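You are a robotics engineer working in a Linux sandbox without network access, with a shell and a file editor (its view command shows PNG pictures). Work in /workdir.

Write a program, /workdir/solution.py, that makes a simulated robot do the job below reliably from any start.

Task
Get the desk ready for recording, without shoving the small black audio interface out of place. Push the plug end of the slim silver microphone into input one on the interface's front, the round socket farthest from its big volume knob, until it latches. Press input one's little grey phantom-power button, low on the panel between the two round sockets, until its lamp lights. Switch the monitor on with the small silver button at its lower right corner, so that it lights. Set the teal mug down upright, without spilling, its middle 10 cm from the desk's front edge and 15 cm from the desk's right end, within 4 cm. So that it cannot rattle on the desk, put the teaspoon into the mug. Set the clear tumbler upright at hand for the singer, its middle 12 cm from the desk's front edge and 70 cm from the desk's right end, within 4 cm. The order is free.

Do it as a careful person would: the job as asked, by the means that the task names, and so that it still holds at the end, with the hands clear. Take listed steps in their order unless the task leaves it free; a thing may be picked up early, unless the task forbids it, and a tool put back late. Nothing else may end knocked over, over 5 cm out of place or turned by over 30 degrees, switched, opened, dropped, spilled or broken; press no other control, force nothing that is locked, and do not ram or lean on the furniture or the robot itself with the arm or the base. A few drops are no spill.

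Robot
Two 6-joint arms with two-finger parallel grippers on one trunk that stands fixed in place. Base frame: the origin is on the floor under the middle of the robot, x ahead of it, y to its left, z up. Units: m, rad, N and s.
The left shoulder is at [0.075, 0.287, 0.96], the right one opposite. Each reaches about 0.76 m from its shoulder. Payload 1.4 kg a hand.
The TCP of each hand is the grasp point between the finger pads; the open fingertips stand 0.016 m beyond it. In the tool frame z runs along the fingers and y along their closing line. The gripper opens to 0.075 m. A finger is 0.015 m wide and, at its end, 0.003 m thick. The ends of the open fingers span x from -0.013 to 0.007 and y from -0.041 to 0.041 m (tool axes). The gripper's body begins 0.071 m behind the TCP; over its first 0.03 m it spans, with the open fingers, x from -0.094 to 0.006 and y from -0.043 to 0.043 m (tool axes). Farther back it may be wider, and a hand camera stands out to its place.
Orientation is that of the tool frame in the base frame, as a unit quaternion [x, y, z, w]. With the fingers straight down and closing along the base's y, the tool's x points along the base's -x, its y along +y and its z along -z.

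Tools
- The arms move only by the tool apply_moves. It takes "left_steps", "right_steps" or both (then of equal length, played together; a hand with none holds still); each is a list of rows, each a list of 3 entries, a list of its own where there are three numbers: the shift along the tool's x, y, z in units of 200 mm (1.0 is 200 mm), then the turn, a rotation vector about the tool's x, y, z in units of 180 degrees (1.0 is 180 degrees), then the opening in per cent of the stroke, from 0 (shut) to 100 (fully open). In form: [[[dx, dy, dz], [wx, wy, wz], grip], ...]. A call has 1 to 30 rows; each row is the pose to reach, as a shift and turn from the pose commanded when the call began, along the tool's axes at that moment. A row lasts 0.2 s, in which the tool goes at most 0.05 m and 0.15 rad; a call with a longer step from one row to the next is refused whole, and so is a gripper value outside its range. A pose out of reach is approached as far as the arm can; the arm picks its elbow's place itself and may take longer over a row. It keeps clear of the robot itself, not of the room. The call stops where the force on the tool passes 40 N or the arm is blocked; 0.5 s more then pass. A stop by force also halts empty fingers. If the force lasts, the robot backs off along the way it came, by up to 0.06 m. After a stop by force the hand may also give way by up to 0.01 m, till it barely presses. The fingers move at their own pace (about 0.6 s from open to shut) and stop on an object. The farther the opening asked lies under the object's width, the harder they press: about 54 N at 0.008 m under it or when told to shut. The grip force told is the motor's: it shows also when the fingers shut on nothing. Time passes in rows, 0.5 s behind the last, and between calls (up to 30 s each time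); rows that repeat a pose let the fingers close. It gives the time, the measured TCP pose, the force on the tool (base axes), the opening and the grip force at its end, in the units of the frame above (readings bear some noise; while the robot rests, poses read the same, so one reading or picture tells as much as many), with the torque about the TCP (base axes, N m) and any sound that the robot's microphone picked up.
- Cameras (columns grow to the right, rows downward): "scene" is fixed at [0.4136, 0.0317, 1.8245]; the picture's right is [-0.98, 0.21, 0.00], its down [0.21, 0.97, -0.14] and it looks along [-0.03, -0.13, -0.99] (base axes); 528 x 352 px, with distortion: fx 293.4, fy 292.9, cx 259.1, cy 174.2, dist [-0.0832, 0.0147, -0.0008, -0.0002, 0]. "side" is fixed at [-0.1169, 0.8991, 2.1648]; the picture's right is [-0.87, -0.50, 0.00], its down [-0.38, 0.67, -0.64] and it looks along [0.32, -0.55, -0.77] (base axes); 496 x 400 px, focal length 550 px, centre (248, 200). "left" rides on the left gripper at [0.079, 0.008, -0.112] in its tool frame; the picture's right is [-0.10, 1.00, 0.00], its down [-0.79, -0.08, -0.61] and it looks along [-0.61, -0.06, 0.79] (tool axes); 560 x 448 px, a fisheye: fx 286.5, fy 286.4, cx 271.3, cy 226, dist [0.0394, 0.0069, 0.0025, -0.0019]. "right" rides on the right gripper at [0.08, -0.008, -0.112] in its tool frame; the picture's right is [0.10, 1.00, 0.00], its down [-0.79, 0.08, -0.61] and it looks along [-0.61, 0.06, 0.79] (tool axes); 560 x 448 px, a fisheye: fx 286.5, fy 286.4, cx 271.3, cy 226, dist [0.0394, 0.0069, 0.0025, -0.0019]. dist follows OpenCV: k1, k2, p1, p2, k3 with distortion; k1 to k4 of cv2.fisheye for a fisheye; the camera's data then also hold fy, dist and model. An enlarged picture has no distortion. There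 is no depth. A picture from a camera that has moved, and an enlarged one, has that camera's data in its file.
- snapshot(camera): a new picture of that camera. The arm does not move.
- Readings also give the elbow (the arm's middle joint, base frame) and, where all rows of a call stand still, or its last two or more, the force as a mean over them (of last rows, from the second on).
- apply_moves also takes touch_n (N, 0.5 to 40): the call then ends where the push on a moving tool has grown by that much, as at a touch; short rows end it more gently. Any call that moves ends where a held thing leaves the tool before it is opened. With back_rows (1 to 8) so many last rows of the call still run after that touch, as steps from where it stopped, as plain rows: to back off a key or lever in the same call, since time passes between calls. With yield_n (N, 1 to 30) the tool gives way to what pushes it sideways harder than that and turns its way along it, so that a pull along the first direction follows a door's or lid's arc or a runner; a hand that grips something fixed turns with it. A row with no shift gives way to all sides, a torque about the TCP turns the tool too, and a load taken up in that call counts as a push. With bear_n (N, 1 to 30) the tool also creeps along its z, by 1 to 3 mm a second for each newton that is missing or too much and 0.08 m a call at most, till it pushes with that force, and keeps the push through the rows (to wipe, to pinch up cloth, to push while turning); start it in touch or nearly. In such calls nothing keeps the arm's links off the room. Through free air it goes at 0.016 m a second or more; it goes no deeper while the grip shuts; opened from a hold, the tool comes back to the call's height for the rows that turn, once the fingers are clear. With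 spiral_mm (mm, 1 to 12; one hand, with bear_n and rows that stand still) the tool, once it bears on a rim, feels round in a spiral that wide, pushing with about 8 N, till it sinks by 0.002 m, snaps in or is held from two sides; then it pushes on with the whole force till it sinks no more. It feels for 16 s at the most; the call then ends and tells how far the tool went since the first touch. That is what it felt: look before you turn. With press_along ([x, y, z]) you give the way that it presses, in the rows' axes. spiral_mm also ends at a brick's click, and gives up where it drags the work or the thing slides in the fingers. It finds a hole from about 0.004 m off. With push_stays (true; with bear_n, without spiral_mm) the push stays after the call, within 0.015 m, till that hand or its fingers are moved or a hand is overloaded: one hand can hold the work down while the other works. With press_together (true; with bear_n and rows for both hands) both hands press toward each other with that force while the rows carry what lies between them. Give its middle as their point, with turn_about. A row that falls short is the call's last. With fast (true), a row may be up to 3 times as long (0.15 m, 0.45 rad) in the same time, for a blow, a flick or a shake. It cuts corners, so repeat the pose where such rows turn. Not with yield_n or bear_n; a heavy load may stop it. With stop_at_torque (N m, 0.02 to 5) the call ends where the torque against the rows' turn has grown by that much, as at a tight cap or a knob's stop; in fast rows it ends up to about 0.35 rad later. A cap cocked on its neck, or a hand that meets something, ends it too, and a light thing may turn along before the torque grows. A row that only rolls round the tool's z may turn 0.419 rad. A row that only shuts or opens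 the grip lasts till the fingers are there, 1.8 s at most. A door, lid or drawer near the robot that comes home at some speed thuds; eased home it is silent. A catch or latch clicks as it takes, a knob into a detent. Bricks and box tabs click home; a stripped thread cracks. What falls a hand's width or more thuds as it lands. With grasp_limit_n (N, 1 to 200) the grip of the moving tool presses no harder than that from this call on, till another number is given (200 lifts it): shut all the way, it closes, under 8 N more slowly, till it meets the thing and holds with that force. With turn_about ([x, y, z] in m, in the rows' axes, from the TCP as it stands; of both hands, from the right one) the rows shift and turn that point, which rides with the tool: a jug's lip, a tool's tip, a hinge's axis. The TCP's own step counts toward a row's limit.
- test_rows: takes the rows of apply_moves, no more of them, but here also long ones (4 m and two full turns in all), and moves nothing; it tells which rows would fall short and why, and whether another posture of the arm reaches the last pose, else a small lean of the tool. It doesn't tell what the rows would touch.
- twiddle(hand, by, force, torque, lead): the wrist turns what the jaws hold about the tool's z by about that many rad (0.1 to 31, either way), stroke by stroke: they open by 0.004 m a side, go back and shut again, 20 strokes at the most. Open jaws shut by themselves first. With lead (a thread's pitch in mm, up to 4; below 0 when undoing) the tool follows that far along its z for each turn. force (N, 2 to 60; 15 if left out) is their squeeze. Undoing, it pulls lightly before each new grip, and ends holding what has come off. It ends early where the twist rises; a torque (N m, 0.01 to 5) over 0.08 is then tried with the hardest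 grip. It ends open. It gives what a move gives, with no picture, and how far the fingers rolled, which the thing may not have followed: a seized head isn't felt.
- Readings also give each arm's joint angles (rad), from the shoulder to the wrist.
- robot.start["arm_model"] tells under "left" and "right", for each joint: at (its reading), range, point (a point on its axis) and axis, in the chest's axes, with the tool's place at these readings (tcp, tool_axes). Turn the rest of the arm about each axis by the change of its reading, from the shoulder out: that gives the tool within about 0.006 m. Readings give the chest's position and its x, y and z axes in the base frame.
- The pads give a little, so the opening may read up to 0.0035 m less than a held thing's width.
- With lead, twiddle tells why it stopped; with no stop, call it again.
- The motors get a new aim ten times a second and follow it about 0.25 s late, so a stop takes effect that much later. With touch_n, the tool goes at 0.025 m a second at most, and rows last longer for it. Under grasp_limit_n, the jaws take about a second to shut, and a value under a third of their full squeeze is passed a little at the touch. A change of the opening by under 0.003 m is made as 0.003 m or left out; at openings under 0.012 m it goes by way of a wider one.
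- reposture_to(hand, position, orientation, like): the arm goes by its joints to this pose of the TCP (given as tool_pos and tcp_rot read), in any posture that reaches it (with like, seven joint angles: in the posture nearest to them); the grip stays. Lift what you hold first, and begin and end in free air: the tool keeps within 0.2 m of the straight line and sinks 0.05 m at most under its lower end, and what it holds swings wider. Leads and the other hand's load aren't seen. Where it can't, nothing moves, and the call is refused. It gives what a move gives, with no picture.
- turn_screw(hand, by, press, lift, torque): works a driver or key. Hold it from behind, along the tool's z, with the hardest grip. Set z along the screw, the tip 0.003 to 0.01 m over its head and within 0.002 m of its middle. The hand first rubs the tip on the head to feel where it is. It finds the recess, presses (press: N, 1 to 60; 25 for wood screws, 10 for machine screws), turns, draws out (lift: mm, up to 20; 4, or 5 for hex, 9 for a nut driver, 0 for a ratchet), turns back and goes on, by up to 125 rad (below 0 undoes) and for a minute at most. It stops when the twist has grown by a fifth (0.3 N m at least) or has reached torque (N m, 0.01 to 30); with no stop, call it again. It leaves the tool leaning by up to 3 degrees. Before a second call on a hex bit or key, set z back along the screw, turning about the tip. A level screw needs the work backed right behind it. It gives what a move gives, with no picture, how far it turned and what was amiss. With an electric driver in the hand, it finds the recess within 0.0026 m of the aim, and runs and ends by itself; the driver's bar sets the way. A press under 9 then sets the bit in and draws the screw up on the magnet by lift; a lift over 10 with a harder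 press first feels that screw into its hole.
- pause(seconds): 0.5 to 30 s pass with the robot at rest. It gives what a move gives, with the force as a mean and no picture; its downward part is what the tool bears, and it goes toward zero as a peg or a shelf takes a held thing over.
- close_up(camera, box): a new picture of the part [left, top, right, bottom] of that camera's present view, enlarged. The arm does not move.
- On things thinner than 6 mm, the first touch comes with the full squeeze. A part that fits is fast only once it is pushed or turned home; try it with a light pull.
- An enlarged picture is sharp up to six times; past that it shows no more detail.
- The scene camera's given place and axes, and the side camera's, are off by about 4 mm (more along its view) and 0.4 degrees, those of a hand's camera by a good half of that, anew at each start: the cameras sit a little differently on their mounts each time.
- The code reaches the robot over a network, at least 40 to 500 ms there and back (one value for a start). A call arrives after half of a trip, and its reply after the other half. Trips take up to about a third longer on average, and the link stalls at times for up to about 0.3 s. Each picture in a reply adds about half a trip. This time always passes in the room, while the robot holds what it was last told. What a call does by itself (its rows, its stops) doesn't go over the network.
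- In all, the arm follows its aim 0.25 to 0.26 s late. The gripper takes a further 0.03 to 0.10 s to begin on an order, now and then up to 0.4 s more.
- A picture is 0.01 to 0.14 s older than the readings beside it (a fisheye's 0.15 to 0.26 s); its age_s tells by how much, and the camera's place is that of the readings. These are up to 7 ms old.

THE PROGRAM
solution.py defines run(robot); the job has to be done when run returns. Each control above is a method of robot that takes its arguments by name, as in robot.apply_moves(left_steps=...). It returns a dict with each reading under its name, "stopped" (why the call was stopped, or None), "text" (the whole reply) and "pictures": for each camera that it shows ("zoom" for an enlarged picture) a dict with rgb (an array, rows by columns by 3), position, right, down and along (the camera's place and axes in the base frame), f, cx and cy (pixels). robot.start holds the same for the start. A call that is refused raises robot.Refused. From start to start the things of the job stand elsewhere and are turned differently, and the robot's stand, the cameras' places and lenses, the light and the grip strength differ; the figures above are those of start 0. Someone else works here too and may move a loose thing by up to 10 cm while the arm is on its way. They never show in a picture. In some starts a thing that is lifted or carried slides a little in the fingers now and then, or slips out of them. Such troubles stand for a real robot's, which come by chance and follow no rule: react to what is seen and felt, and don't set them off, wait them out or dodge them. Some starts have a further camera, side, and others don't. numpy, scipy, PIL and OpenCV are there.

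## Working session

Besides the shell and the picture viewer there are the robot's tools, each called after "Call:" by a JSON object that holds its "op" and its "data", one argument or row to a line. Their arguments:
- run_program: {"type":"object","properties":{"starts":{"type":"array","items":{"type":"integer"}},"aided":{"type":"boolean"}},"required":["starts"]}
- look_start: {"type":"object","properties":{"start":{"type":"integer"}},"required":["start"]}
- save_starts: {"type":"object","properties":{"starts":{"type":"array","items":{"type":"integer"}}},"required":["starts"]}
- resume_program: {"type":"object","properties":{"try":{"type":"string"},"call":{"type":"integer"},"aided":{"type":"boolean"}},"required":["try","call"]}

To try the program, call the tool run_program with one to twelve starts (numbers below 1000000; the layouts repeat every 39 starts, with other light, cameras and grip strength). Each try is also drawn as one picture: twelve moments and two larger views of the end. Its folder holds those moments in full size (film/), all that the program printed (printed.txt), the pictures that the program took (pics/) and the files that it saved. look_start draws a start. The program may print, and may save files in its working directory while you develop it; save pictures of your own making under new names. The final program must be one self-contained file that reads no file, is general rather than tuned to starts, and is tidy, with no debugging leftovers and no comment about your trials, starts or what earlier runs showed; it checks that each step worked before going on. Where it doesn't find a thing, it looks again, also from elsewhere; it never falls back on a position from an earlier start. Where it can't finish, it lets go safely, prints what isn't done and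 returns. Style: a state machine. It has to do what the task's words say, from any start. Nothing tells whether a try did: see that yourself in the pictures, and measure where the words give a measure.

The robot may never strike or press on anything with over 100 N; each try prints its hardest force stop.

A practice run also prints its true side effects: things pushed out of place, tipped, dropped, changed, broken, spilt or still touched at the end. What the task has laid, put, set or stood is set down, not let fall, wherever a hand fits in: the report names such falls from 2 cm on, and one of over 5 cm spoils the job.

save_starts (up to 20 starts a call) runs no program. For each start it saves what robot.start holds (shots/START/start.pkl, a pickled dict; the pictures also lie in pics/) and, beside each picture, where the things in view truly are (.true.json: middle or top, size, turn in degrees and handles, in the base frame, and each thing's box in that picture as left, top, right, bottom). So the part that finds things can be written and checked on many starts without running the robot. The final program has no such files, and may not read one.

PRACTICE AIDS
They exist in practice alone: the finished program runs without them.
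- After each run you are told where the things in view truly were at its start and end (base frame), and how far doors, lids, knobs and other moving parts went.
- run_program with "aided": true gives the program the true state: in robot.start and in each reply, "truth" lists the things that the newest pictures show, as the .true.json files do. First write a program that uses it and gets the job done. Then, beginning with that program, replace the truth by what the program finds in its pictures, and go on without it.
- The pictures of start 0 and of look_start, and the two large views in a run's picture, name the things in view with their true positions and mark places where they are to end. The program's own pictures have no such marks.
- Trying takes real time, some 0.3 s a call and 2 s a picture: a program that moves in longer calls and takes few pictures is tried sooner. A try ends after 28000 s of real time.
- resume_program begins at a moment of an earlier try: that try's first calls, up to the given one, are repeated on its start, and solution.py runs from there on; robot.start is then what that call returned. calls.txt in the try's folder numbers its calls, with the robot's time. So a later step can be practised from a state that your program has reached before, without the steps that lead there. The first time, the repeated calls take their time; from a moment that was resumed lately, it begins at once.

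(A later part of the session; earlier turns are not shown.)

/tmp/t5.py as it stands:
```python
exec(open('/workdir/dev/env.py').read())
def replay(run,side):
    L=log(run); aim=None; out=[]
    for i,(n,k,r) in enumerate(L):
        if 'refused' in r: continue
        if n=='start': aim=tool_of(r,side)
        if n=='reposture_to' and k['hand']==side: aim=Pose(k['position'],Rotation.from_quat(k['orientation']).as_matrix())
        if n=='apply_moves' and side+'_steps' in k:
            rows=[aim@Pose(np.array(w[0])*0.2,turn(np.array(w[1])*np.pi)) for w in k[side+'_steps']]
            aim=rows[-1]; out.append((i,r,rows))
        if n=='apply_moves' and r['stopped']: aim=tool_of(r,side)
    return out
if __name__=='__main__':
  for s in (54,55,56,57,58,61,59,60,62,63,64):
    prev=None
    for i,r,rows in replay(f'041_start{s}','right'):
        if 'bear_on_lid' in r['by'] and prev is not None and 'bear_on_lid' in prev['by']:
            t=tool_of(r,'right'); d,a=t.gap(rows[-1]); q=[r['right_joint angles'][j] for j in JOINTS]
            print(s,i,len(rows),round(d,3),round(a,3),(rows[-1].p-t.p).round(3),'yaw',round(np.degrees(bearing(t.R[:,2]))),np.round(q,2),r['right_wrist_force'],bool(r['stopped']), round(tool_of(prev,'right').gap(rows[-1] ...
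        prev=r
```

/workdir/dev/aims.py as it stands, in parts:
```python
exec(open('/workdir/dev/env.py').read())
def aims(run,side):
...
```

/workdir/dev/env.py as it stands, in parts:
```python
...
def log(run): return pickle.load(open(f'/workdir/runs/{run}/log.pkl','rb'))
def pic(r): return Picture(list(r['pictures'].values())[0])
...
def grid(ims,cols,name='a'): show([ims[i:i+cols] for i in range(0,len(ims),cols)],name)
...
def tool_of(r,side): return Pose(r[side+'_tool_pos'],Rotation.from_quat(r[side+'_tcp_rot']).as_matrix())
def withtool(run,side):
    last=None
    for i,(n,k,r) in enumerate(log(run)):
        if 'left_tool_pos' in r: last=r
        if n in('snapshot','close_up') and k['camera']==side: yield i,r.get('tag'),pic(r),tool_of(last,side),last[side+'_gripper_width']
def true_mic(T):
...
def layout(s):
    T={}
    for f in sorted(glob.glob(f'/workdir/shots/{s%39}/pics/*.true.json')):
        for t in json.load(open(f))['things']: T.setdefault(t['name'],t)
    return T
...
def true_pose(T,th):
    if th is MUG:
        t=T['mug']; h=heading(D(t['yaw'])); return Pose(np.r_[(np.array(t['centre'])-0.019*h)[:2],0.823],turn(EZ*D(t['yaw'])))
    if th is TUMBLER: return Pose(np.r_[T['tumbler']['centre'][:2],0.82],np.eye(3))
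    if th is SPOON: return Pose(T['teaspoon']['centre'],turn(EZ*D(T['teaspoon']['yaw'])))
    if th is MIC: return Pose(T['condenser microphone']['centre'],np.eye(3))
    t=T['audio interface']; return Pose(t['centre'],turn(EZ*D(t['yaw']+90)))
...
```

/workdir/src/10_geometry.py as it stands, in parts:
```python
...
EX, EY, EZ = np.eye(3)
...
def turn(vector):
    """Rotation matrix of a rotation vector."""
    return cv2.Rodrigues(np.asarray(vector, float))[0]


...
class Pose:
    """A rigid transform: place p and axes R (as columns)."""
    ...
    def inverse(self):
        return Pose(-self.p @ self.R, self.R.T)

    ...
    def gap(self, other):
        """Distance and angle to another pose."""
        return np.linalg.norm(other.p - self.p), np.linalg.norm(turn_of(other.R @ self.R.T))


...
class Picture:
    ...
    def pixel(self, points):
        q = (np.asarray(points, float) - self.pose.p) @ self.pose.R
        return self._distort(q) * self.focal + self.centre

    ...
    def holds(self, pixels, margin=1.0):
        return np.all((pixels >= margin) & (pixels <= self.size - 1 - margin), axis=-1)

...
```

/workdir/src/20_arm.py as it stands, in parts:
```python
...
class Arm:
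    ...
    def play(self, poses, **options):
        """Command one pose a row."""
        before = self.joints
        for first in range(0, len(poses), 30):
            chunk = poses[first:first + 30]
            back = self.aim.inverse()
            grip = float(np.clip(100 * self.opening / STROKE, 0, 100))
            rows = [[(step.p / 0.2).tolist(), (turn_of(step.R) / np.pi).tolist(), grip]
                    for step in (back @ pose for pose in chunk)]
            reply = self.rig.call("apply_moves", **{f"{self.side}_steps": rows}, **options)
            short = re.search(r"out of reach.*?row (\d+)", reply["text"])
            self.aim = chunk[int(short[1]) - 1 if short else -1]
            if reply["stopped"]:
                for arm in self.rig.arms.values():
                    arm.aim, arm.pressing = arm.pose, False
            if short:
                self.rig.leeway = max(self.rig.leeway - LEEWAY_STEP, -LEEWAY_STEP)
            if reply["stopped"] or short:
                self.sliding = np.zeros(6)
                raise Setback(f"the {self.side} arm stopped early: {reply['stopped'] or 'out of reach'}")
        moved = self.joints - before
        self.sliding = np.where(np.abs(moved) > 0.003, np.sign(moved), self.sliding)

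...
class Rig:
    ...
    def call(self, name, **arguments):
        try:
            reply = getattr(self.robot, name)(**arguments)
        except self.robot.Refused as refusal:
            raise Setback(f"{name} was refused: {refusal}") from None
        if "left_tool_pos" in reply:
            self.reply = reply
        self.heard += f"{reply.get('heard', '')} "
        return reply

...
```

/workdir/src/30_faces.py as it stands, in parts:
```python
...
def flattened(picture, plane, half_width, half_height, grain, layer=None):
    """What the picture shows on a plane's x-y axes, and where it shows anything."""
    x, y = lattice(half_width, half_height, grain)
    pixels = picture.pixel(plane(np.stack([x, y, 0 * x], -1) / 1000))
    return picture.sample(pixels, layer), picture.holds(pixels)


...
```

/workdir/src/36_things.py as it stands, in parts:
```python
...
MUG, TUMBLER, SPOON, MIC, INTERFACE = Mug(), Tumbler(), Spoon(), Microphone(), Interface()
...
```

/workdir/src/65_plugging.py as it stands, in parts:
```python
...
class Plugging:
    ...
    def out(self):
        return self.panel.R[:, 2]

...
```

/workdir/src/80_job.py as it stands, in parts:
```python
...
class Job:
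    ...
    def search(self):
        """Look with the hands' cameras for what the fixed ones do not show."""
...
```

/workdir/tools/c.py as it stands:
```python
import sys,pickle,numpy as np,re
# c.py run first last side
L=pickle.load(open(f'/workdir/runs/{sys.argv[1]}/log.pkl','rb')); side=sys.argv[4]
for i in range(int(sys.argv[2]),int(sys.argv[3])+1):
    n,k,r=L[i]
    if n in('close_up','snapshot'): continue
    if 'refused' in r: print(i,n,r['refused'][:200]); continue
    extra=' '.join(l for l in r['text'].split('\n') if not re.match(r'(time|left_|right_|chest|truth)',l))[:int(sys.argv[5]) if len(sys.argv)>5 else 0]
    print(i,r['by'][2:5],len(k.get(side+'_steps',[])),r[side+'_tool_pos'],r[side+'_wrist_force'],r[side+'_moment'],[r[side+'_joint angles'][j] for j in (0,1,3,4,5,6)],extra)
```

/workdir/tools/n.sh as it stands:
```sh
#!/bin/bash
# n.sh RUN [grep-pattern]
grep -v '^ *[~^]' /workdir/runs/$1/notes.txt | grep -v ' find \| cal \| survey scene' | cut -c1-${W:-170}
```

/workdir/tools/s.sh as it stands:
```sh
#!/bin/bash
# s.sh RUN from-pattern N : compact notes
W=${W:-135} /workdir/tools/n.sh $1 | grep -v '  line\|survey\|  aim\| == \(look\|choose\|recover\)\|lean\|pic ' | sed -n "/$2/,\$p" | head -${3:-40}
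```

```bash
cd /workdir; cat > /tmp/t6.py <<'E'
__name__='x'; exec(open('/tmp/t5.py').read())
import re,os
ok=[];bad=[]
for d in sorted(glob.glob('/workdir/runs/0[1-4]*/log.pkl')):
    run=d.split('/')[-2]
    try: L=log(run)
    except: continue
    if L[0][0]!='start' or L[0][2].get('time',0)>0: continue
    for side in ('right',):
        prev=None
        for i,r,rows in replay(run,side):
            t=tool_of(r,side); dd,a=t.gap(rows[-1])
            if r['stopped'] and 'blocked' in r['stopped']:
                row=int(re.search(r'row (\d+)',r['stopped'])[1]); 
                bad.append((run,i,row,len(rows),[tuple(np.round(t.gap(rows[j]),3).tolist()) for j in (max(row-4,0),row-1)]))
            elif not r['stopped'] and 'out of reach' not in r['text']: ok.append((round(a,3),round(dd,3),run,i))
            prev=r
for b in bad[:12]+bad[-30::4]: print(b)
print(sorted(ok)[-10:]); print(sorted(ok,key=lambda o:o[1])[-8:])
E
python3 /tmp/t6.py | cut -c1-700; python3 tools/c.py 041_start57 143 146 right 200
```

```text
('016_start0', 39, 11, 11, [(0.162, 0.443), (0.165, 0.45)])
('016_start3', 39, 10, 10, [(0.161, 0.455), (0.164, 0.463)])
('041_start57', 145, 15, 15, [(0.118, 0.342), (0.121, 0.349)])
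('041_start57', 167, 15, 15, [(0.12, 0.351), (0.123, 0.358)])
('041_start57', 183, 15, 15, [(0.099, 0.294), (0.101, 0.3)])
('041_start57', 209, 15, 15, [(0.125, 0.351), (0.127, 0.358)])
('041_start57', 224, 15, 15, [(0.094, 0.283), (0.096, 0.29)])
('041_start57', 247, 15, 15, [(0.121, 0.354), (0.123, 0.361)])
('041_start57', 262, 15, 15, [(0.096, 0.287), (0.098, 0.294)])
('041_start57', 277, 15, 15, [(0.094, 0.279), (0.097, 0.286)])
('041_start57', 299, 15, 15, [(0.119, 0.341), (0.121, 0.347)])
('041_start57', 318, 15, 15, [(0.097, 0.279), (0.099, 0.285)])
('041_start57', 343, 14, 14, [(0.116, 0.316), (0.118, 0.322)])
('041_start57', 444, 15, 15, [(0.118, 0.326), (0.121, 0.333)])
('041_start58', 143, 17, 17, [(0.134, 0.382), (0.137, 0.389)])
('041_start58', 240, 16, 16, [(0.134, 0.372), (0.137, 0.378)])
('041_start58', 344, 16, 16, [(0.132, 0.362), (0.134, 0.369)])
('041_start58', 444, 16, 16, [(0.135, 0.38), (0.138, 0.387)])
('041_start61', 144, 16, 16, [(0.127, 0.364), (0.129, 0.371)])
('041_start61', 227, 15, 15, [(0.119, 0.338), (0.122, 0.345)])
[(np.float64(0.292), np.float64(0.111), '016_start0', 38), (np.float64(0.294), np.float64(0.113), '036_start11', 136), (np.float64(0.298), np.float64(0.11), '016_start3', 38), (np.float64(0.307), np.float64(0.118), '017_start0', 39), (np.float64(0.309), np.float64(0.115), '010_start0', 13), (np.float64(0.311), np.float64(0.115), '010_start0', 14), (np.float64(0.317), np.float64(0.11), '013_start0', 26), (np.float64(0.351), np.float64(0.119), '035_start1', 233), (np.float64(0.376), np.float64(0.136), '014_start0', 23), (np.float64(0.475), np.float64(0.147), '035_start1', 229)]
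[(np.float64(0.311), np.float64(0.115), '010_start0', 14), (np.float64(0.267), np.float64(0.115), '035_start1', 243), (np.float64(0.307), np.float64(0.118), '017_start0', 39), (np.float64(0.351), np.float64(0.119), '035_start1', 233), (np.float64(0.263), np.float64(0.119), '035_start1', 244), (np.float64(0.263), np.float64(0.12), '035_start1', 245), (np.float64(0.376), np.float64(0.136), '014_start0', 23), (np.float64(0.475), np.float64(0.147), '035_start1', 229)]
143 ['glide', 'touch_down', 'steady_interface'] 2 [0.5877, 0.0201, 0.7975] [0.2, 0.3, 1.1] [-0.06, 0.04, -0.03] [0.408, 1.169, 0.929, 0.344, 1.07, 0.12] right joints allow a turn about the tool's z of: [1.92, -2.094]
144 ['glide', 'aim_joints', 'lean'] 5 [0.5872, 0.0211, 0.7949] [0.5, 0.2, 3.8] [0.02, -0.03, 0.0] [0.41, 1.168, 0.944, 0.323, 1.07, 0.122] right joints allow a turn about the tool's z of: [1.92, -2.094]
145 ['glide', 'aim_joints', 'lean'] 15 [0.5821, 0.0384, 0.7946] [1.2, 1.0, 0.3] [0.12, -0.07, 0.04] [0.428, 1.176, 0.962, 0.257, 1.026, 0.134] right joints allow a turn about the tool's z of: [1.92, -2.094] stops so far: 1 stopped in row 15 (right hand): the arm was blocked (hand on something outside); the commanded pose is now the measured 
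146 ['glide', 'travel', 'park'] 6 [0.5766, 0.0343, 0.8764] [-10.0, -4.2, -3.5] [0.06, -0.08, 0.05] [0.431, 1.103, 0.74, 0.618, 1.045, 0.129] right joints allow a turn about the tool's z of: [1.92, -2.094] stops so far: 1
```

```bash
cd /workdir; cat > /tmp/t6.py <<'E'
__name__='x'; exec(open('/tmp/t5.py').read())
import re,os
ok=[];bad=[]
for d in sorted(glob.glob('/workdir/runs/0[1-4]*/log.pkl')):
    run=d.split('/')[-2]
    try: L=log(run)
    except: continue
    if L[0][0]!='start' or L[0][2].get('time',0)>0: continue
    for side in ('right',):
        for i,r,rows in replay(run,side):
            t=tool_of(r,side); dd,a=t.gap(rows[-1])
            j=max(j for j in range(i) if 'left_tool_pos' in L[j][2]); t0=tool_of(L[j][2],side)
            w=L[i][1][side+'_steps'][-1]; cmd=np.linalg.norm(w[0])*0.2,np.linalg.norm(w[1])*np.pi
            a0=rows[-1]@Pose(np.array(w[0])*0.2,turn(np.array(w[1])*np.pi)).inverse(); g0=t0.gap(a0)
            rec=f"{run} {i} gap {dd:.3f} {a:.3f} cmd {cmd[0]:.3f} {cmd[1]:.3f} moved {t0.gap(t)[0]:.3f} {t0.gap(t)[1]:.3f} grew {dd-g0[0]:.3f} {a-g0[1]:.3f}"
            if r['stopped'] and 'blocked' in r['stopped']: bad.append((cmd[1],rec))
            elif not r['stopped'] and 'out of reach' not in r['text'] and dd>0.09: ok.append((cmd[1],rec))
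for b in sorted(bad)[:9]: print('BAD',b[1])
for b in sorted(ok)[-12:]: print('ok ',b[1])
E
python3 /tmp/t6.py | cut -c1-200
```

```text
BAD 016_start0 39 gap 0.165 0.450 cmd 0.048 0.136 moved 0.007 0.022 grew 0.054 0.158
BAD 016_start3 39 gap 0.164 0.463 cmd 0.047 0.137 moved 0.008 0.028 grew 0.054 0.165
BAD 041_start57 368 gap 0.117 0.322 cmd 0.079 0.188 moved 0.010 0.043 grew 0.083 0.228
BAD 041_start57 318 gap 0.099 0.285 cmd 0.081 0.197 moved 0.008 0.057 grew 0.084 0.238
BAD 041_start57 343 gap 0.118 0.322 cmd 0.079 0.199 moved 0.011 0.050 grew 0.084 0.243
BAD 041_start57 224 gap 0.096 0.290 cmd 0.084 0.210 moved 0.015 0.069 grew 0.086 0.250
BAD 041_start61 249 gap 0.124 0.343 cmd 0.086 0.212 moved 0.019 0.063 grew 0.088 0.243
BAD 041_start57 419 gap 0.123 0.346 cmd 0.083 0.212 moved 0.010 0.055 grew 0.089 0.259
BAD 041_start57 394 gap 0.125 0.355 cmd 0.083 0.212 moved 0.010 0.054 grew 0.090 0.260
ok  035_start1 233 gap 0.119 0.351 cmd 0.034 0.130 moved 0.002 0.007 grew -0.028 -0.124
ok  016_start3 38 gap 0.110 0.298 cmd 0.049 0.136 moved 0.003 0.008 grew 0.046 0.131
ok  036_start11 136 gap 0.113 0.294 cmd 0.054 0.138 moved 0.023 0.072 grew 0.040 0.103
ok  016_start0 38 gap 0.111 0.292 cmd 0.049 0.139 moved 0.003 0.007 grew 0.046 0.133
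ok  041_start64 163 gap 0.096 0.258 cmd 0.074 0.181 moved 0.019 0.047 grew 0.064 0.169
ok  037_start51 106 gap 0.094 0.252 cmd 0.073 0.183 moved 0.022 0.057 grew 0.062 0.167
ok  041_start63 143 gap 0.099 0.263 cmd 0.078 0.189 moved 0.019 0.064 grew 0.067 0.178
ok  041_start56 105 gap 0.097 0.262 cmd 0.076 0.193 moved 0.017 0.050 grew 0.066 0.179
ok  037_start45 137 gap 0.105 0.286 cmd 0.081 0.207 moved 0.018 0.042 grew 0.072 0.205
ok  041_start62 106 gap 0.101 0.273 cmd 0.081 0.211 moved 0.019 0.047 grew 0.071 0.197
ok  041_start54 104 gap 0.098 0.272 cmd 0.081 0.212 moved 0.021 0.071 grew 0.068 0.196
ok  035_start1 243 gap 0.115 0.267 cmd 0.763 3.105 moved 0.763 3.099 grew 0.073 0.018
```

```bash
cd /workdir; grep -h 'survey.*interface' runs/041_start53/notes.txt | cut -c1-90; tools/s.sh 041_start53 '#28[0-9] ' 34; grep -h 'survey.*interface' runs/041_start57/notes.txt | cut -c1-90 | awk 'NR<2||NR%3==0'
```

```text
#18 t24 survey scene interface [ 0.492 -0.01   0.778]y6
#51 t99 survey scene interface [ 0.493 -0.008  0.778]y6
#94 t173 survey scene interface [ 0.494 -0.009  0.778]y6
#123 t228 survey scene interface [ 0.495 -0.008  0.778]y6
#154 t294 survey scene interface [ 0.495 -0.005  0.778]y6
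#215 t466 survey scene interface [ 0.498 -0.007  0.778]y7
#341 t747 survey scene interface [ 0.489 -0.004  0.778]y4
#366 t792 survey scene interface [ 0.489 -0.004  0.778]y6
#394 t845 survey scene interface [ 0.489 -0.006  0.778]y4
#22 t28 survey scene interface [ 0.598 -0.008  0.778]y6
#99 t155 survey scene interface [ 0.596 -0.01   0.778]y6
#170 t281 survey scene interface [ 0.598 -0.011  0.778]y6
#230 t393 survey scene interface [ 0.598 -0.014  0.778]y6
#282 t496 survey scene interface [ 0.598 -0.016  0.778]y6
#348 t615 survey scene interface [ 0.585 -0.019  0.778]y4
#424 t745 survey scene interface [ 0.588 -0.016  0.778]y3
#500 t874 survey scene interface [ 0.593 -0.013  0.778]y3
```

```bash
cd /workdir; W=135 tools/n.sh 041_start53 | grep -v '  line\|survey\| == \(look\|choose\|recover\)\|lean\|pic ' | awk '{n=substr($1,2)+0} n>=268 && n<345'; python3 tools/pics.py 4 300 041_start53:measure,first 041_start53:plug_microphone,last 041_start53:18,341 
```

```text
#268 t610 mic [ 0.4 3.1 -3.7] [44.8 2.6 -0.9]
#272 t619 grip [-1.7 -0.9 -0.5] [48.1 3.4 -1.2]
#275 t622 held microphone 0.847 [ 1.9 -1.1 -0.3] [-0. -1. 1.] 0.0184
#290 t651 realign [3. 6.8 0. ]
#292 t651 == plug_in
#295 t660 mic [ 1.9 2.4 -7.6] [ 9.8 2.6 -1.9]
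#299 t670 grip [ 5.2 1.2 -2.2] [10.6 3. -1.8]
#302 t673 held microphone 0.865 [ 1.6 1. -0.3] [-4. -0. 0.] 0.0184
#304 t678 plug [-13.3 24.2 40.4] [-2. -3. 4.] 0.87 None
#306 t681 plug [ 0.7 -0.1 20.7] [-0. -0. -0.] 0.886 None
#309 t686 plug [-0.1 -0.6 3.2] [-0. -0. 0.] 0.906 None
#311 t690   aim [-0.5 0. ] [ 0.8 -0.5 -3.1]
#313 t692 plug [ 1.2 -0.7 -3.2] [ 1. -0. -1.] 0.91 None
#316 t699   aim [0. 0.2] [ 0.7 -0.5 -2.3]
#318 t700 plug [ 1.4 -0.2 -3.2] [ 0. 0. -1.] 0.916 None
#321 t707   aim [-1. 0.] [ 0.7 -1.4 -2.6]
#323 t709 plug [ 0.2 0.5 -7.5] [-0. -1. 0.] 0.898 None
#324 t711 push 4
#325 t711 plug [ -0.6  0.4 -12. ] [-0. -1. 0.] 0.893 None
#325 t711 slid 0.00326
#326 t714 push 5
#340 t747 realign [3.9 8. 0. ]
#343 t747 == set_tumbler
4
```

View /workdir/view/a.png

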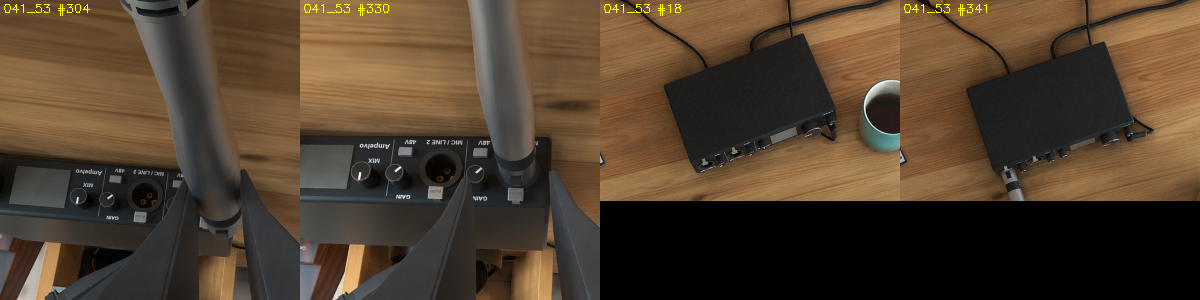

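```bash
cd /workdir; cat > /tmp/t7.py <<'E'
exec(open('/workdir/dev/env.py').read())
ims=[]
for run,flag in (('041_start53','BOTH'),('041_start57','PLUG'),('041_start58',''),('041_start60',''),('041_start55',''),('041_start63',''),('037_start52',''),('041_start62','tripod')):
    s=int(run.split('start')[1]); T=layout(s); P=true_pose(T,INTERFACE); L=log(run)
    c=P([-0.06,-0.08,-0.015]); best=None
    for i,(n,k,r) in enumerate(L):
        if n=='close_up' and k['camera']=='scene':
            p=pic(r); px=p.pixel(c)
            if p.holds(p.pixel(P([[-0.1,-0.13,0],[0.06,0.1,0],[0,0,0]])),0).all() and 'look_at' in r['by'][:3]: best=p
    f,_=flattened(best,Pose(c,np.c_[-EY,EX,EZ]),80,60,2.0); f=np.clip(255*(f/255.)**0.6,0,255).astype(np.uint8)
    cv2.putText(f,f'{s} {flag}',(3,14),0,0.5,(255,255,0),1); ims.append(f)
grid(ims,4)
E
python3 /tmp/t7.py
```

```text
(no output)
```

View /workdir/view/a.png

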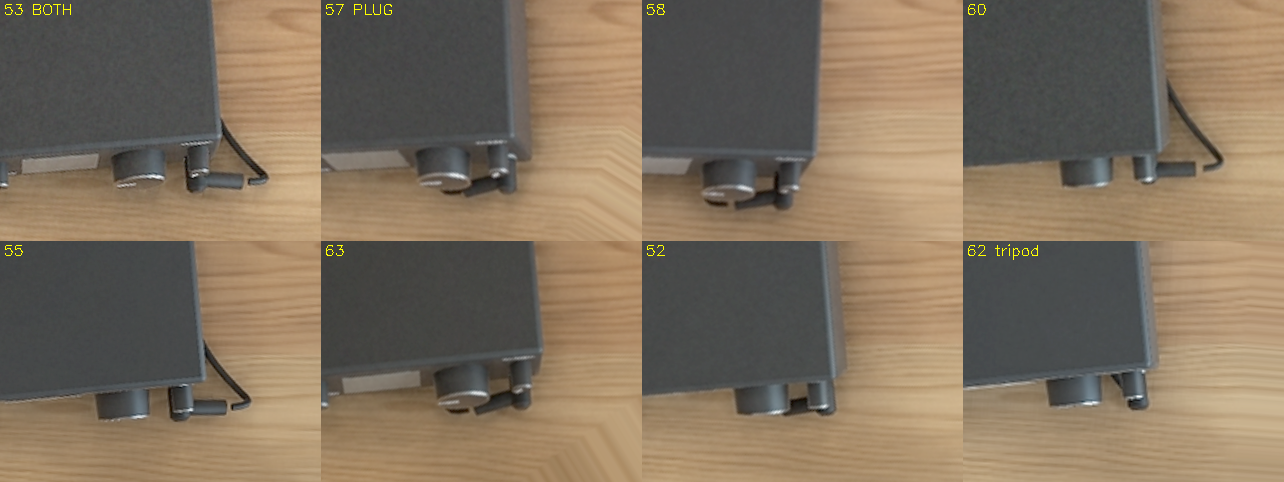

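```bash
cd /workdir; cat > solution.py <<'E'
def run(robot):
    robot.pause(seconds=0.5)
E
W=120 tools/n.sh 041_start53 | grep -v '  line\|survey\| == \(look\|choose\|recover\)\|lean\|pic ' | awk '{n=substr($1,2)+0} n>=253 && n<269'; python3 tools/c.py 041_start53 204 208 right; python3 tools/c.py 041_start53 229 232 right;  python3 tools/c.py 041_start53 300 303 right; python3 tools/c.py 041_start53 326 337 right
```

```text
#253 t553 == switch_phantom_on
#253 t553 == switch_phantom_on
#259 t577 SETBACK the left arm stopped early: out of reach
#265 t587 == plug_in
#265 t587 == fetch_microphone
#265 t587 == fetch_microphone
#268 t610 mic [ 0.4 3.1 -3.7] [44.8 2.6 -0.9]
204 ['glide', 'press_phantom', 'switch_phantom_on'] 0 [0.4802, 0.0357, 0.7891] [0.1, 0.4, 11.5] [0.05, -0.09, 0.03] [0.506, 0.935, 1.389, 0.25, 0.979, -0.075] 
205 ['glide', 'travel', 'park'] 0 [0.4802, 0.0357, 0.7891] [-1.2, 0.9, 11.6] [0.07, -0.13, 0.0] [0.506, 0.935, 1.389, 0.25, 0.977, -0.075] 
206 ['glide', 'travel', 'park'] 0 [0.4802, 0.0358, 0.7889] [-0.3, 0.5, 11.6] [0.07, -0.1, 0.0] [0.506, 0.935, 1.389, 0.25, 0.977, -0.075] 
207 ['glide', 'travel', 'park'] 0 [0.4801, 0.0358, 0.7889] [-0.7, 1.0, 11.6] [0.05, -0.07, -0.04] [0.506, 0.935, 1.389, 0.25, 0.977, -0.075] 
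208 ['park', 'clear_away', 'look'] 0 [0.4801, 0.0358, 0.7889] [-0.8, 0.9, 11.4] [0.06, -0.12, -0.03] [0.506, 0.935, 1.389, 0.25, 0.977, -0.075] 
229 ['glide', 'touch_down', 'steady_interface'] 2 [0.4902, 0.0226, 0.7993] [1.5, -0.1, 1.8] [-0.07, 0.03, -0.03] [0.478, 0.916, 1.37, 0.298, 0.99, -0.087] 
230 ['glide', 'aim_joints', 'lean'] 4 [0.4898, 0.0233, 0.7969] [-2.2, -0.5, 3.2] [-0.03, 0.01, -0.04] [0.48, 0.92, 1.377, 0.284, 0.99, -0.089] 
231 ['glide', 'aim_joints', 'lean'] 13 [0.483, 0.0304, 0.7899] [-2.3, 0.6, 12.5] [0.02, -0.08, -0.05] [0.494, 0.935, 1.382, 0.267, 0.972, -0.093] 
232 ['glide', 'travel', 'press_phantom'] 0 [0.4827, 0.0308, 0.7898] [-2.9, -1.1, 12.4] [0.07, -0.09, -0.02] [0.494, 0.935, 1.382, 0.267, 0.972, -0.093] 
300 ['grip', 'pick_microphone', 'plug_microphone'] 0 [0.4792, 0.029, 0.784] [-1.2, 0.8, 10.4] [0.02, -0.07, -0.04] [0.496, 0.946, 1.381, 0.278, 0.972, -0.091] 
301 ['glide', 'pick_microphone', 'plug_microphone'] 0 [0.4792, 0.029, 0.784] [0.2, 0.1, 11.0] [0.06, -0.1, -0.06] [0.496, 0.946, 1.381, 0.278, 0.972, -0.091] 
303 ['glide', 'follow', 'approach'] 0 [0.4793, 0.0289, 0.784] [-0.3, 1.0, 10.8] [0.07, -0.09, -0.05] [0.494, 0.946, 1.381, 0.278, 0.972, -0.091] 
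326 ['glide', 'aim_joints', 'lean'] 0 [0.4795, 0.0288, 0.7842] [-1.3, 0.6, 10.0] [0.08, -0.05, -0.05] [0.494, 0.946, 1.381, 0.278, 0.97, -0.091] 
327 ['glide', 'aim_joints', 'lean'] 0 [0.4795, 0.0287, 0.7842] [0.5, 0.9, 12.1] [0.09, -0.06, -0.03] [0.494, 0.946, 1.381, 0.278, 0.97, -0.091] 
328 ['grip', 'plug_microphone', 'plug_in'] 0 [0.4794, 0.0288, 0.7842] [0.2, -0.1, 11.7] [0.05, -0.13, -0.03] [0.494, 0.946, 1.381, 0.278, 0.97, -0.091] 
329 ['glide', 'plug_microphone', 'plug_in'] 0 [0.4794, 0.0287, 0.7842] [-0.7, -0.2, 11.4] [0.1, -0.1, -0.04] [0.494, 0.946, 1.381, 0.278, 0.97, -0.091] 
331 ['glide', 'travel', 'park'] 0 [0.4794, 0.0287, 0.7842] [-0.3, 0.2, 11.2] [0.14, -0.11, -0.04] [0.494, 0.946, 1.381, 0.278, 0.97, -0.091] 
332 ['glide', 'travel', 'park'] 0 [0.4794, 0.0287, 0.7842] [0.7, 0.7, 11.6] [0.11, -0.12, -0.05] [0.494, 0.946, 1.381, 0.278, 0.97, -0.091] 
333 ['glide', 'travel', 'park'] 0 [0.4794, 0.0287, 0.7842] [-0.9, 1.0, 11.3] [0.11, -0.05, 0.01] [0.494, 0.946, 1.381, 0.278, 0.97, -0.091] 
334 ['park', 'clear_away', 'look'] 0 [0.4794, 0.0287, 0.7842] [-0.3, 0.9, 11.1] [0.08, -0.09, -0.01] [0.494, 0.946, 1.381, 0.278, 0.97, -0.091] 
335 ['glide', 'aim_joints', 'lean'] 13 [0.4799, 0.0331, 0.7871] [-2.3, -0.1, 2.2] [0.05, 0.03, 0.02] [0.496, 0.944, 1.384, 0.257, 0.955, -0.089] 
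336 ['glide', 'clear_away', 'look'] 6 [0.4721, 0.028, 0.8073] [2.5, 1.1, -2.5] [0.1, 0.04, 0.03] [0.496, 0.899, 1.363, 0.372, 0.958, -0.093] 
337 ['glide', 'travel', 'park'] 3 [0.4737, 0.0284, 0.8883] [-1.1, -0.8, -1.6] [0.09, -0.02, 0.06] [0.496, 0.794, 1.215, 0.627, 0.956, -0.093] 
```

Call:
{"op": "resume_program", "data": {
  "try": "041_start53",
  "call": 232,
  "aided": true
}}

```text
start 53: the program ran to its end; ended at 503 s after 1 calls; force stops 0; side effects: interface is still touched; picture: runs/042_start53/film.png
truly, at the start (base frame, m): audio interface middle [0.505, -0.007, 0.761], turned -84.0 degrees; mug middle [0.427, -0.205, 0.775], turned -99.0 degrees; desk front top [0.335, 0.3, 0.728], turned -90.0 degrees; teaspoon middle [0.242, -0.021, 0.735], turned 99.0 degrees; tumbler middle [0.435, 0.401, 0.774], turned 162.0 degrees; input one gain knob middle [0.43, 0.053, 0.78], turned to 0.0 degrees (shut 0.0, open 270.0); condenser microphone middle [0.282, 0.25, 0.738], turned -90.0 degrees; input two gain knob middle [0.434, 0.01, 0.781], turned to 0.0 degrees (shut 0.0, open 270.0); monitor mix knob middle [0.437, -0.009, 0.78], turned to 135.0 degrees (shut 0.0, open 270.0); memory card middle [0.496, 0.232, 0.729], turned -78.0 degrees; main volume knob middle [0.442, -0.079, 0.776], turned to 45.0 degrees (shut 0.0, open 270.0); headphone volume knob middle [0.447, -0.108, 0.783], turned to 0.0 degrees (shut 0.0, open 270.0); headphone plug middle [0.452, -0.108, 0.755], turned -84.0 degrees; enter key middle [0.534, 0.29, 0.736], slid to -0.0 (shut 0.0, open 0.002); keypad point key middle [0.534, 0.308, 0.736], slid to -0.0 (shut 0.0, open 0.002); keypad equals key middle [0.553, 0.291, 0.738], slid to -0.0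 (shut 0.0, open 0.002)
truly, at the end (base frame, m): audio interface middle [0.5, -0.005, 0.762], turned -84.0 degrees; mug middle [0.294, -0.227, 0.775], turned -104.0 degrees; desk front top [0.335, 0.3, 0.728], turned -90.0 degrees; teaspoon middle [0.308, -0.209, 0.793], turned -160.0 degrees; tumbler middle [0.435, 0.401, 0.774], turned 162.0 degrees; input two release tab middle [0.426, 0.035, 0.773], turned to -0.0 degrees (shut 0.0, open 30.0); input two gain knob middle [0.427, 0.013, 0.768], turned to 0.0 degrees (shut 0.0, open 270.0); input two phantom power button middle [0.432, 0.011, 0.751], slid to -0.0 (shut 0.0, open 0.002); input one gain knob middle [0.423, 0.056, 0.763], turned to 0.0 degrees (shut 0.0, open 270.0); monitor mix knob middle [0.429, -0.006, 0.77], turned to 135.0 degrees (shut 0.0, open 270.0); input one release tab middle [0.422, 0.077, 0.768], turned to -0.0 degrees (shut 0.0, open 30.0); main volume knob middle [0.435, -0.077, 0.773], turned to 45.0 degrees (shut 0.0, open 270.0); headphone volume knob middle [0.438, -0.104, 0.783], turned to 0.0 degrees (shut 0.0, open 270.0); headphone plug middle [0.449, -0.107, 0.756], turned -84.0 degrees; memory card middle [0.496, 0.232, 0.729], turned -78.0 degrees; usb stick middle [0.579, 0.228, 0.732], turned -105.0 degrees
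truly, parts that move: input one gain knob turns from 0 (shut) to 270 (open) degrees: 0 at the start, 0 to 0 on the way, 0 at the end; input two gain knob turns from 0 (shut) to 270 (open) degrees: 0 at the start, 0 to 0 on the way, 0 at the end; monitor mix knob turns from 0 (shut) to 270 (open) degrees: 135 at the start, 135 to 135 on the way, 135 at the end; main volume knob turns from 0 (shut) to 270 (open) degrees: 45 at the start, 45 to 45 on the way, 45 at the end; headphone volume knob turns from 0 (shut) to 270 (open) degrees: 0 at the start, 0 to 0 on the way, 0 at the end; enter key slides from 0 (shut) to 2 (open) mm: -0 at the start, -0 to -0 on the way, -0 at the end; keypad point key slides from 0 (shut) to 2 (open) mm: -0 at the start, -0 to -0 on the way, -0 at the end; keypad equals key slides from 0 (shut) to 2 (open) mm: -0 at the start, -0 to -0 on the way, -0 at the end
```

```bash
cd /workdir; cat > /tmp/t8.py <<'E'
exec(open('/workdir/dev/env.py').read())
for run in sorted(glob.glob('/workdir/runs/0[34][71]_*/log.pkl')):
    run=run.split('/')[-2]
    if run[:3] not in('037','041'): continue
    L=log(run); on=False; out=[]; last=None
    for i,(n,k,r) in enumerate(L):
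        if 'right_tool_pos' not in r or n=='start': continue
        if 'right_steps' in k or k.get('hand')=='right':
            if on and not('bear_on_lid' in r['by']): out.append(f"release@{r['time']:.0f}")
            on='bear_on_lid' in r['by'] and not r['stopped']; last=np.array(r['right_tool_pos']); 
            if on and r['right_wrist_force'][2]>7: out.append(f"hold#{i}@{r['time']:.0f}")
        elif on:
            d=np.array(r['right_tool_pos'])-last
            if np.linalg.norm(d)>0.0015: out.append(f"#{i}@{r['time']:.0f} {(d*1e3).round(0)} {r['by'][2:4]} {r.get('heard','')}")
            last=np.array(r['right_tool_pos'])
    print(run,*out[:9])
E
python3 /tmp/t8.py | cut -c1-330
```

```text
037_start45 hold#137@205 release@288
037_start46 hold#106@166 release@298
037_start47 hold#107@168 release@264
037_start49 hold#199@315 release@400
037_start51 hold#106@153 release@254
037_start52 hold#141@257 #183@343 [-1. -2. -3.] ['glide', 'aim_joints']  release@368
041_start53 hold#170@331 release@454 hold#231@496 #272@619 [-2. -3. -4.] ['glide', 'step_to']  release@734
041_start54 hold#104@150 release@300
041_start55 hold#122@183 #155@245 [-2. -3. -6.] ['glide', 'step_to']  release@303
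041_start56 hold#105@164 release@275
041_start57
041_start58
041_start59 hold#134@214 release@318
041_start60 hold#135@219 #178@297 [-3. -4. -7.] ['run_up', 'line_up']  release@352
041_start61 hold#263@510 release@787
041_start62 hold#106@176 release@300
041_start63 hold#143@240 #191@332 [-2. -2. -5.] ['glide', 'aim_joints']  release@356
041_start64 hold#163@252 #164@259 [-1.  1. -0.] ['glide', 'travel']  release@439
```

Call:
{"op": "resume_program", "data": {
  "try": "041_start53",
  "call": 275,
  "aided": true
}}

```text
start 53: the program ran to its end; ended at 625 s after 1 calls; force stops 0; side effects: interface is still touched; mic is still touched; picture: runs/043_start53/film.png
truly, at the start (base frame, m): audio interface middle [0.505, -0.007, 0.761], turned -84.0 degrees; mug middle [0.427, -0.205, 0.775], turned -99.0 degrees; desk front top [0.335, 0.3, 0.728], turned -90.0 degrees; teaspoon middle [0.242, -0.021, 0.735], turned 99.0 degrees; tumbler middle [0.435, 0.401, 0.774], turned 162.0 degrees; input one gain knob middle [0.43, 0.053, 0.78], turned to 0.0 degrees (shut 0.0, open 270.0); condenser microphone middle [0.282, 0.25, 0.738], turned -90.0 degrees; input two gain knob middle [0.434, 0.01, 0.781], turned to 0.0 degrees (shut 0.0, open 270.0); monitor mix knob middle [0.437, -0.009, 0.78], turned to 135.0 degrees (shut 0.0, open 270.0); memory card middle [0.496, 0.232, 0.729], turned -78.0 degrees; main volume knob middle [0.442, -0.079, 0.776], turned to 45.0 degrees (shut 0.0, open 270.0); headphone volume knob middle [0.447, -0.108, 0.783], turned to 0.0 degrees (shut 0.0, open 270.0); headphone plug middle [0.452, -0.108, 0.755], turned -84.0 degrees; enter key middle [0.534, 0.29, 0.736], slid to -0.0 (shut 0.0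, open 0.002); keypad point key middle [0.534, 0.308, 0.736], slid to -0.0 (shut 0.0, open 0.002); keypad equals key middle [0.553, 0.291, 0.738], slid to -0.0 (shut 0.0, open 0.002)
truly, at the end (base frame, m): audio interface middle [0.499, -0.007, 0.751], turned -85.0 degrees; mug middle [0.294, -0.227, 0.775], turned -104.0 degrees; desk front top [0.335, 0.3, 0.728], turned -90.0 degrees; tumbler middle [0.435, 0.401, 0.774], turned 162.0 degrees; condenser microphone middle [0.323, 0.25, 0.754], turned -89.0 degrees; input two release tab middle [0.426, 0.033, 0.767], turned to -0.0 degrees (shut 0.0, open 30.0); input two gain knob middle [0.426, 0.012, 0.759], turned to 0.0 degrees (shut 0.0, open 270.0); input one gain knob middle [0.423, 0.055, 0.759], turned to 0.0 degrees (shut 0.0, open 270.0); monitor mix knob middle [0.428, -0.007, 0.759], turned to 135.0 degrees (shut 0.0, open 270.0); input one release tab middle [0.422, 0.076, 0.766], turned to -0.0 degrees (shut 0.0, open 30.0); main volume knob middle [0.433, -0.078, 0.754], turned to 45.0 degrees (shut 0.0, open 270.0); memory card middle [0.496, 0.232, 0.729], turned -78.0 degrees; enter key middle [0.534, 0.29, 0.736], slid to -0.0 (shut 0.0, open 0.002); keypad point key middle [0.534, 0.308, 0.736], slid to -0.0 (shut 0.0, open 0.002); keypad zero key middle [0.533, 0.334, 0.736], slid to -0.0 (shut 0.0, open 0.002); keypad equals key middle [0.553, 0.291, 0.738], slid to -0.0 (shut 0.0, open 0.002)
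truly, parts that move: input one gain knob turns from 0 (shut) to 270 (open) degrees: 0 at the start, 0 to 0 on the way, 0 at the end; input two gain knob turns from 0 (shut) to 270 (open) degrees: 0 at the start, 0 to 0 on the way, 0 at the end; monitor mix knob turns from 0 (shut) to 270 (open) degrees: 135 at the start, 135 to 135 on the way, 135 at the end; main volume knob turns from 0 (shut) to 270 (open) degrees: 45 at the start, 45 to 45 on the way, 45 at the end; headphone volume knob turns from 0 (shut) to 270 (open) degrees: 0 at the start, 0 to 0 on the way, 0 at the end; enter key slides from 0 (shut) to 2 (open) mm: -0 at the start, -0 to -0 on the way, -0 at the end; keypad point key slides from 0 (shut) to 2 (open) mm: -0 at the start, -0 to -0 on the way, -0 at the end; keypad equals key slides from 0 (shut) to 2 (open) mm: -0 at the start, -0 to -0 on the way, -0 at the end
```

Call:
{"op": "resume_program", "data": {
  "try": "041_start53",
  "call": 342
}}

```text
start 53: the program ran to its end; ended at 750 s after 1 calls; force stops 0; side effects: none; picture: runs/044_start53/film.png
truly, at the start (base frame, m): audio interface middle [0.505, -0.007, 0.761], turned -84.0 degrees; mug middle [0.427, -0.205, 0.775], turned -99.0 degrees; desk front top [0.335, 0.3, 0.728], turned -90.0 degrees; teaspoon middle [0.242, -0.021, 0.735], turned 99.0 degrees; tumbler middle [0.435, 0.401, 0.774], turned 162.0 degrees; input one gain knob middle [0.43, 0.053, 0.78], turned to 0.0 degrees (shut 0.0, open 270.0); condenser microphone middle [0.282, 0.25, 0.738], turned -90.0 degrees; input two gain knob middle [0.434, 0.01, 0.781], turned to 0.0 degrees (shut 0.0, open 270.0); monitor mix knob middle [0.437, -0.009, 0.78], turned to 135.0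 degrees (shut 0.0, open 270.0); memory card middle [0.496, 0.232, 0.729], turned -78.0 degrees; main volume knob middle [0.442, -0.079, 0.776], turned to 45.0 degrees (shut 0.0, open 270.0); headphone volume knob middle [0.447, -0.108, 0.783], turned to 0.0 degrees (shut 0.0, open 270.0); headphone plug middle [0.452, -0.108, 0.755], turned -84.0 degrees; enter key middle [0.534, 0.29, 0.736], slid to -0.0 (shut 0.0, open 0.002); keypad point key middle [0.534, 0.308, 0.736], slid to -0.0 (shut 0.0, open 0.002); keypad equals key middle [0.553, 0.291, 0.738], slid to -0.0 (shut 0.0, open 0.002)
truly, at the end (base frame, m): audio interface middle [0.503, -0.006, 0.751], turned -87.0 degrees; input one phantom power button middle [0.434, 0.058, 0.741], slid to -0.0 (shut 0.0, open 0.002); mug middle [0.294, -0.227, 0.775], turned -104.0 degrees; desk front top [0.335, 0.3, 0.728], turned -90.0 degrees; teaspoon middle [0.308, -0.209, 0.793], turned -160.0 degrees; tumbler middle [0.435, 0.401, 0.774], turned 162.0 degrees; wireless mouse middle [0.34, 0.72, 0.752], turned -90.0 degrees
truly, parts that move: input one gain knob turns from 0 (shut) to 270 (open) degrees: 0 at the start, 0 to 0 on the way, 0 at the end; input two gain knob turns from 0 (shut) to 270 (open) degrees: 0 at the start, 0 to 0 on the way, 0 at the end; monitor mix knob turns from 0 (shut) to 270 (open) degrees: 135 at the start, 135 to 135 on the way, 135 at the end; main volume knob turns from 0 (shut) to 270 (open) degrees: 45 at the start, 45 to 45 on the way, 45 at the end; headphone volume knob turns from 0 (shut) to 270 (open) degrees: 0 at the start, 0 to 0 on the way, 0 at the end; enter key slides from 0 (shut) to 2 (open) mm: -0 at the start, -0 to -0 on the way, -0 at the end; keypad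 point key slides from 0 (shut) to 2 (open) mm: -0 at the start, -0 to -0 on the way, -0 at the end; keypad equals key slides from 0 (shut) to 2 (open) mm: -0 at the start, -0 to -0 on the way, -0 at the end
```

```bash
cd /workdir; W=120 tools/n.sh 041_start53 | grep -v '  line\| == \(choose\|recover\)\|lean\|pic ' | awk '{n=substr($1,2)+0} n>=326' | head -40; cat > /tmp/t9.py <<'E'
exec(open('/workdir/dev/env.py').read())
L=log('041_start53')
for i,(n,k,r) in enumerate(L):
    if r.get('heard'): print(i,r['time'],r['heard'],r['by'][2:5])
L=log('041_start57')
for i,(n,k,r) in enumerate(L):
    if r.get('heard'): print(57,i,r['time'],r['heard'],r['by'][2:5])
E
python3 /tmp/t9.py; ls runs/041_start53/film; cat runs/041_start53/printed.txt | tail -3
```

```text
#326 t714 push 5
#330 t720 == look
#340 t747 realign [3.9 8. 0. ]
#343 t747 == set_tumbler
#350 t763 pinch [ 0.353 -1.092 -1.37 ] [ 2.5 -2.5 -4.1]
#352 t765 held tumbler 0.675 [ 1.5 0.6 -1.1] [ 0. 2. -0.] 0.0049
#357 t774 held tumbler 0.733 [-1.3 -1.8 0.7] [-0. 0. -0.] 0.0049
#359 t780 down [-2.7 -0.8 0.9]
#361 t783 == look
#365 t792 realign [4.1 6.5 0. ]
#368 t792 == switch_monitor_on
#371 t801 bezel [466.5 547.5 116.9]
#373 t805 bezel [478.9 549.5 121.8]
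#373 t805 lamp 63 178
#380 t817 gap [-3.4 -1.1 27.5]
#383 t825 press 0 [ 0.602 -0.787 -0.815] None
#384 t827 press 1 [ 0.724 -0.883 -1.246] None
#385 t828 press 2 [ 0.5 -1. -1.6] None
#386 t831 out [-1. -4.1 36.8]
#389 t835 lamp 164 190
#389 t835 == look
#396 t845 == finish
#396 t845 end real 1.82e+03 cpu 119
326 713.9 snap ['glide', 'aim_joints', 'lean']
383 824.9 click ['glide', 'aim_joints', 'lean']
57 522 910.8 click ['glide', 'aim_joints', 'lean']
00_0s.png
01_36s.png
02_63s.png
03_109s.png
04_136s.png
05_194s.png
06_249s.png
07_351s.png
08_457s.png
09_641s.png
10_754s.png
11_847s.png
switch_phantom_on: the left arm stopped early: out of reach
switch_phantom_on: the left arm stopped early: out of reach
Not done: phantom power is not switched on.
```

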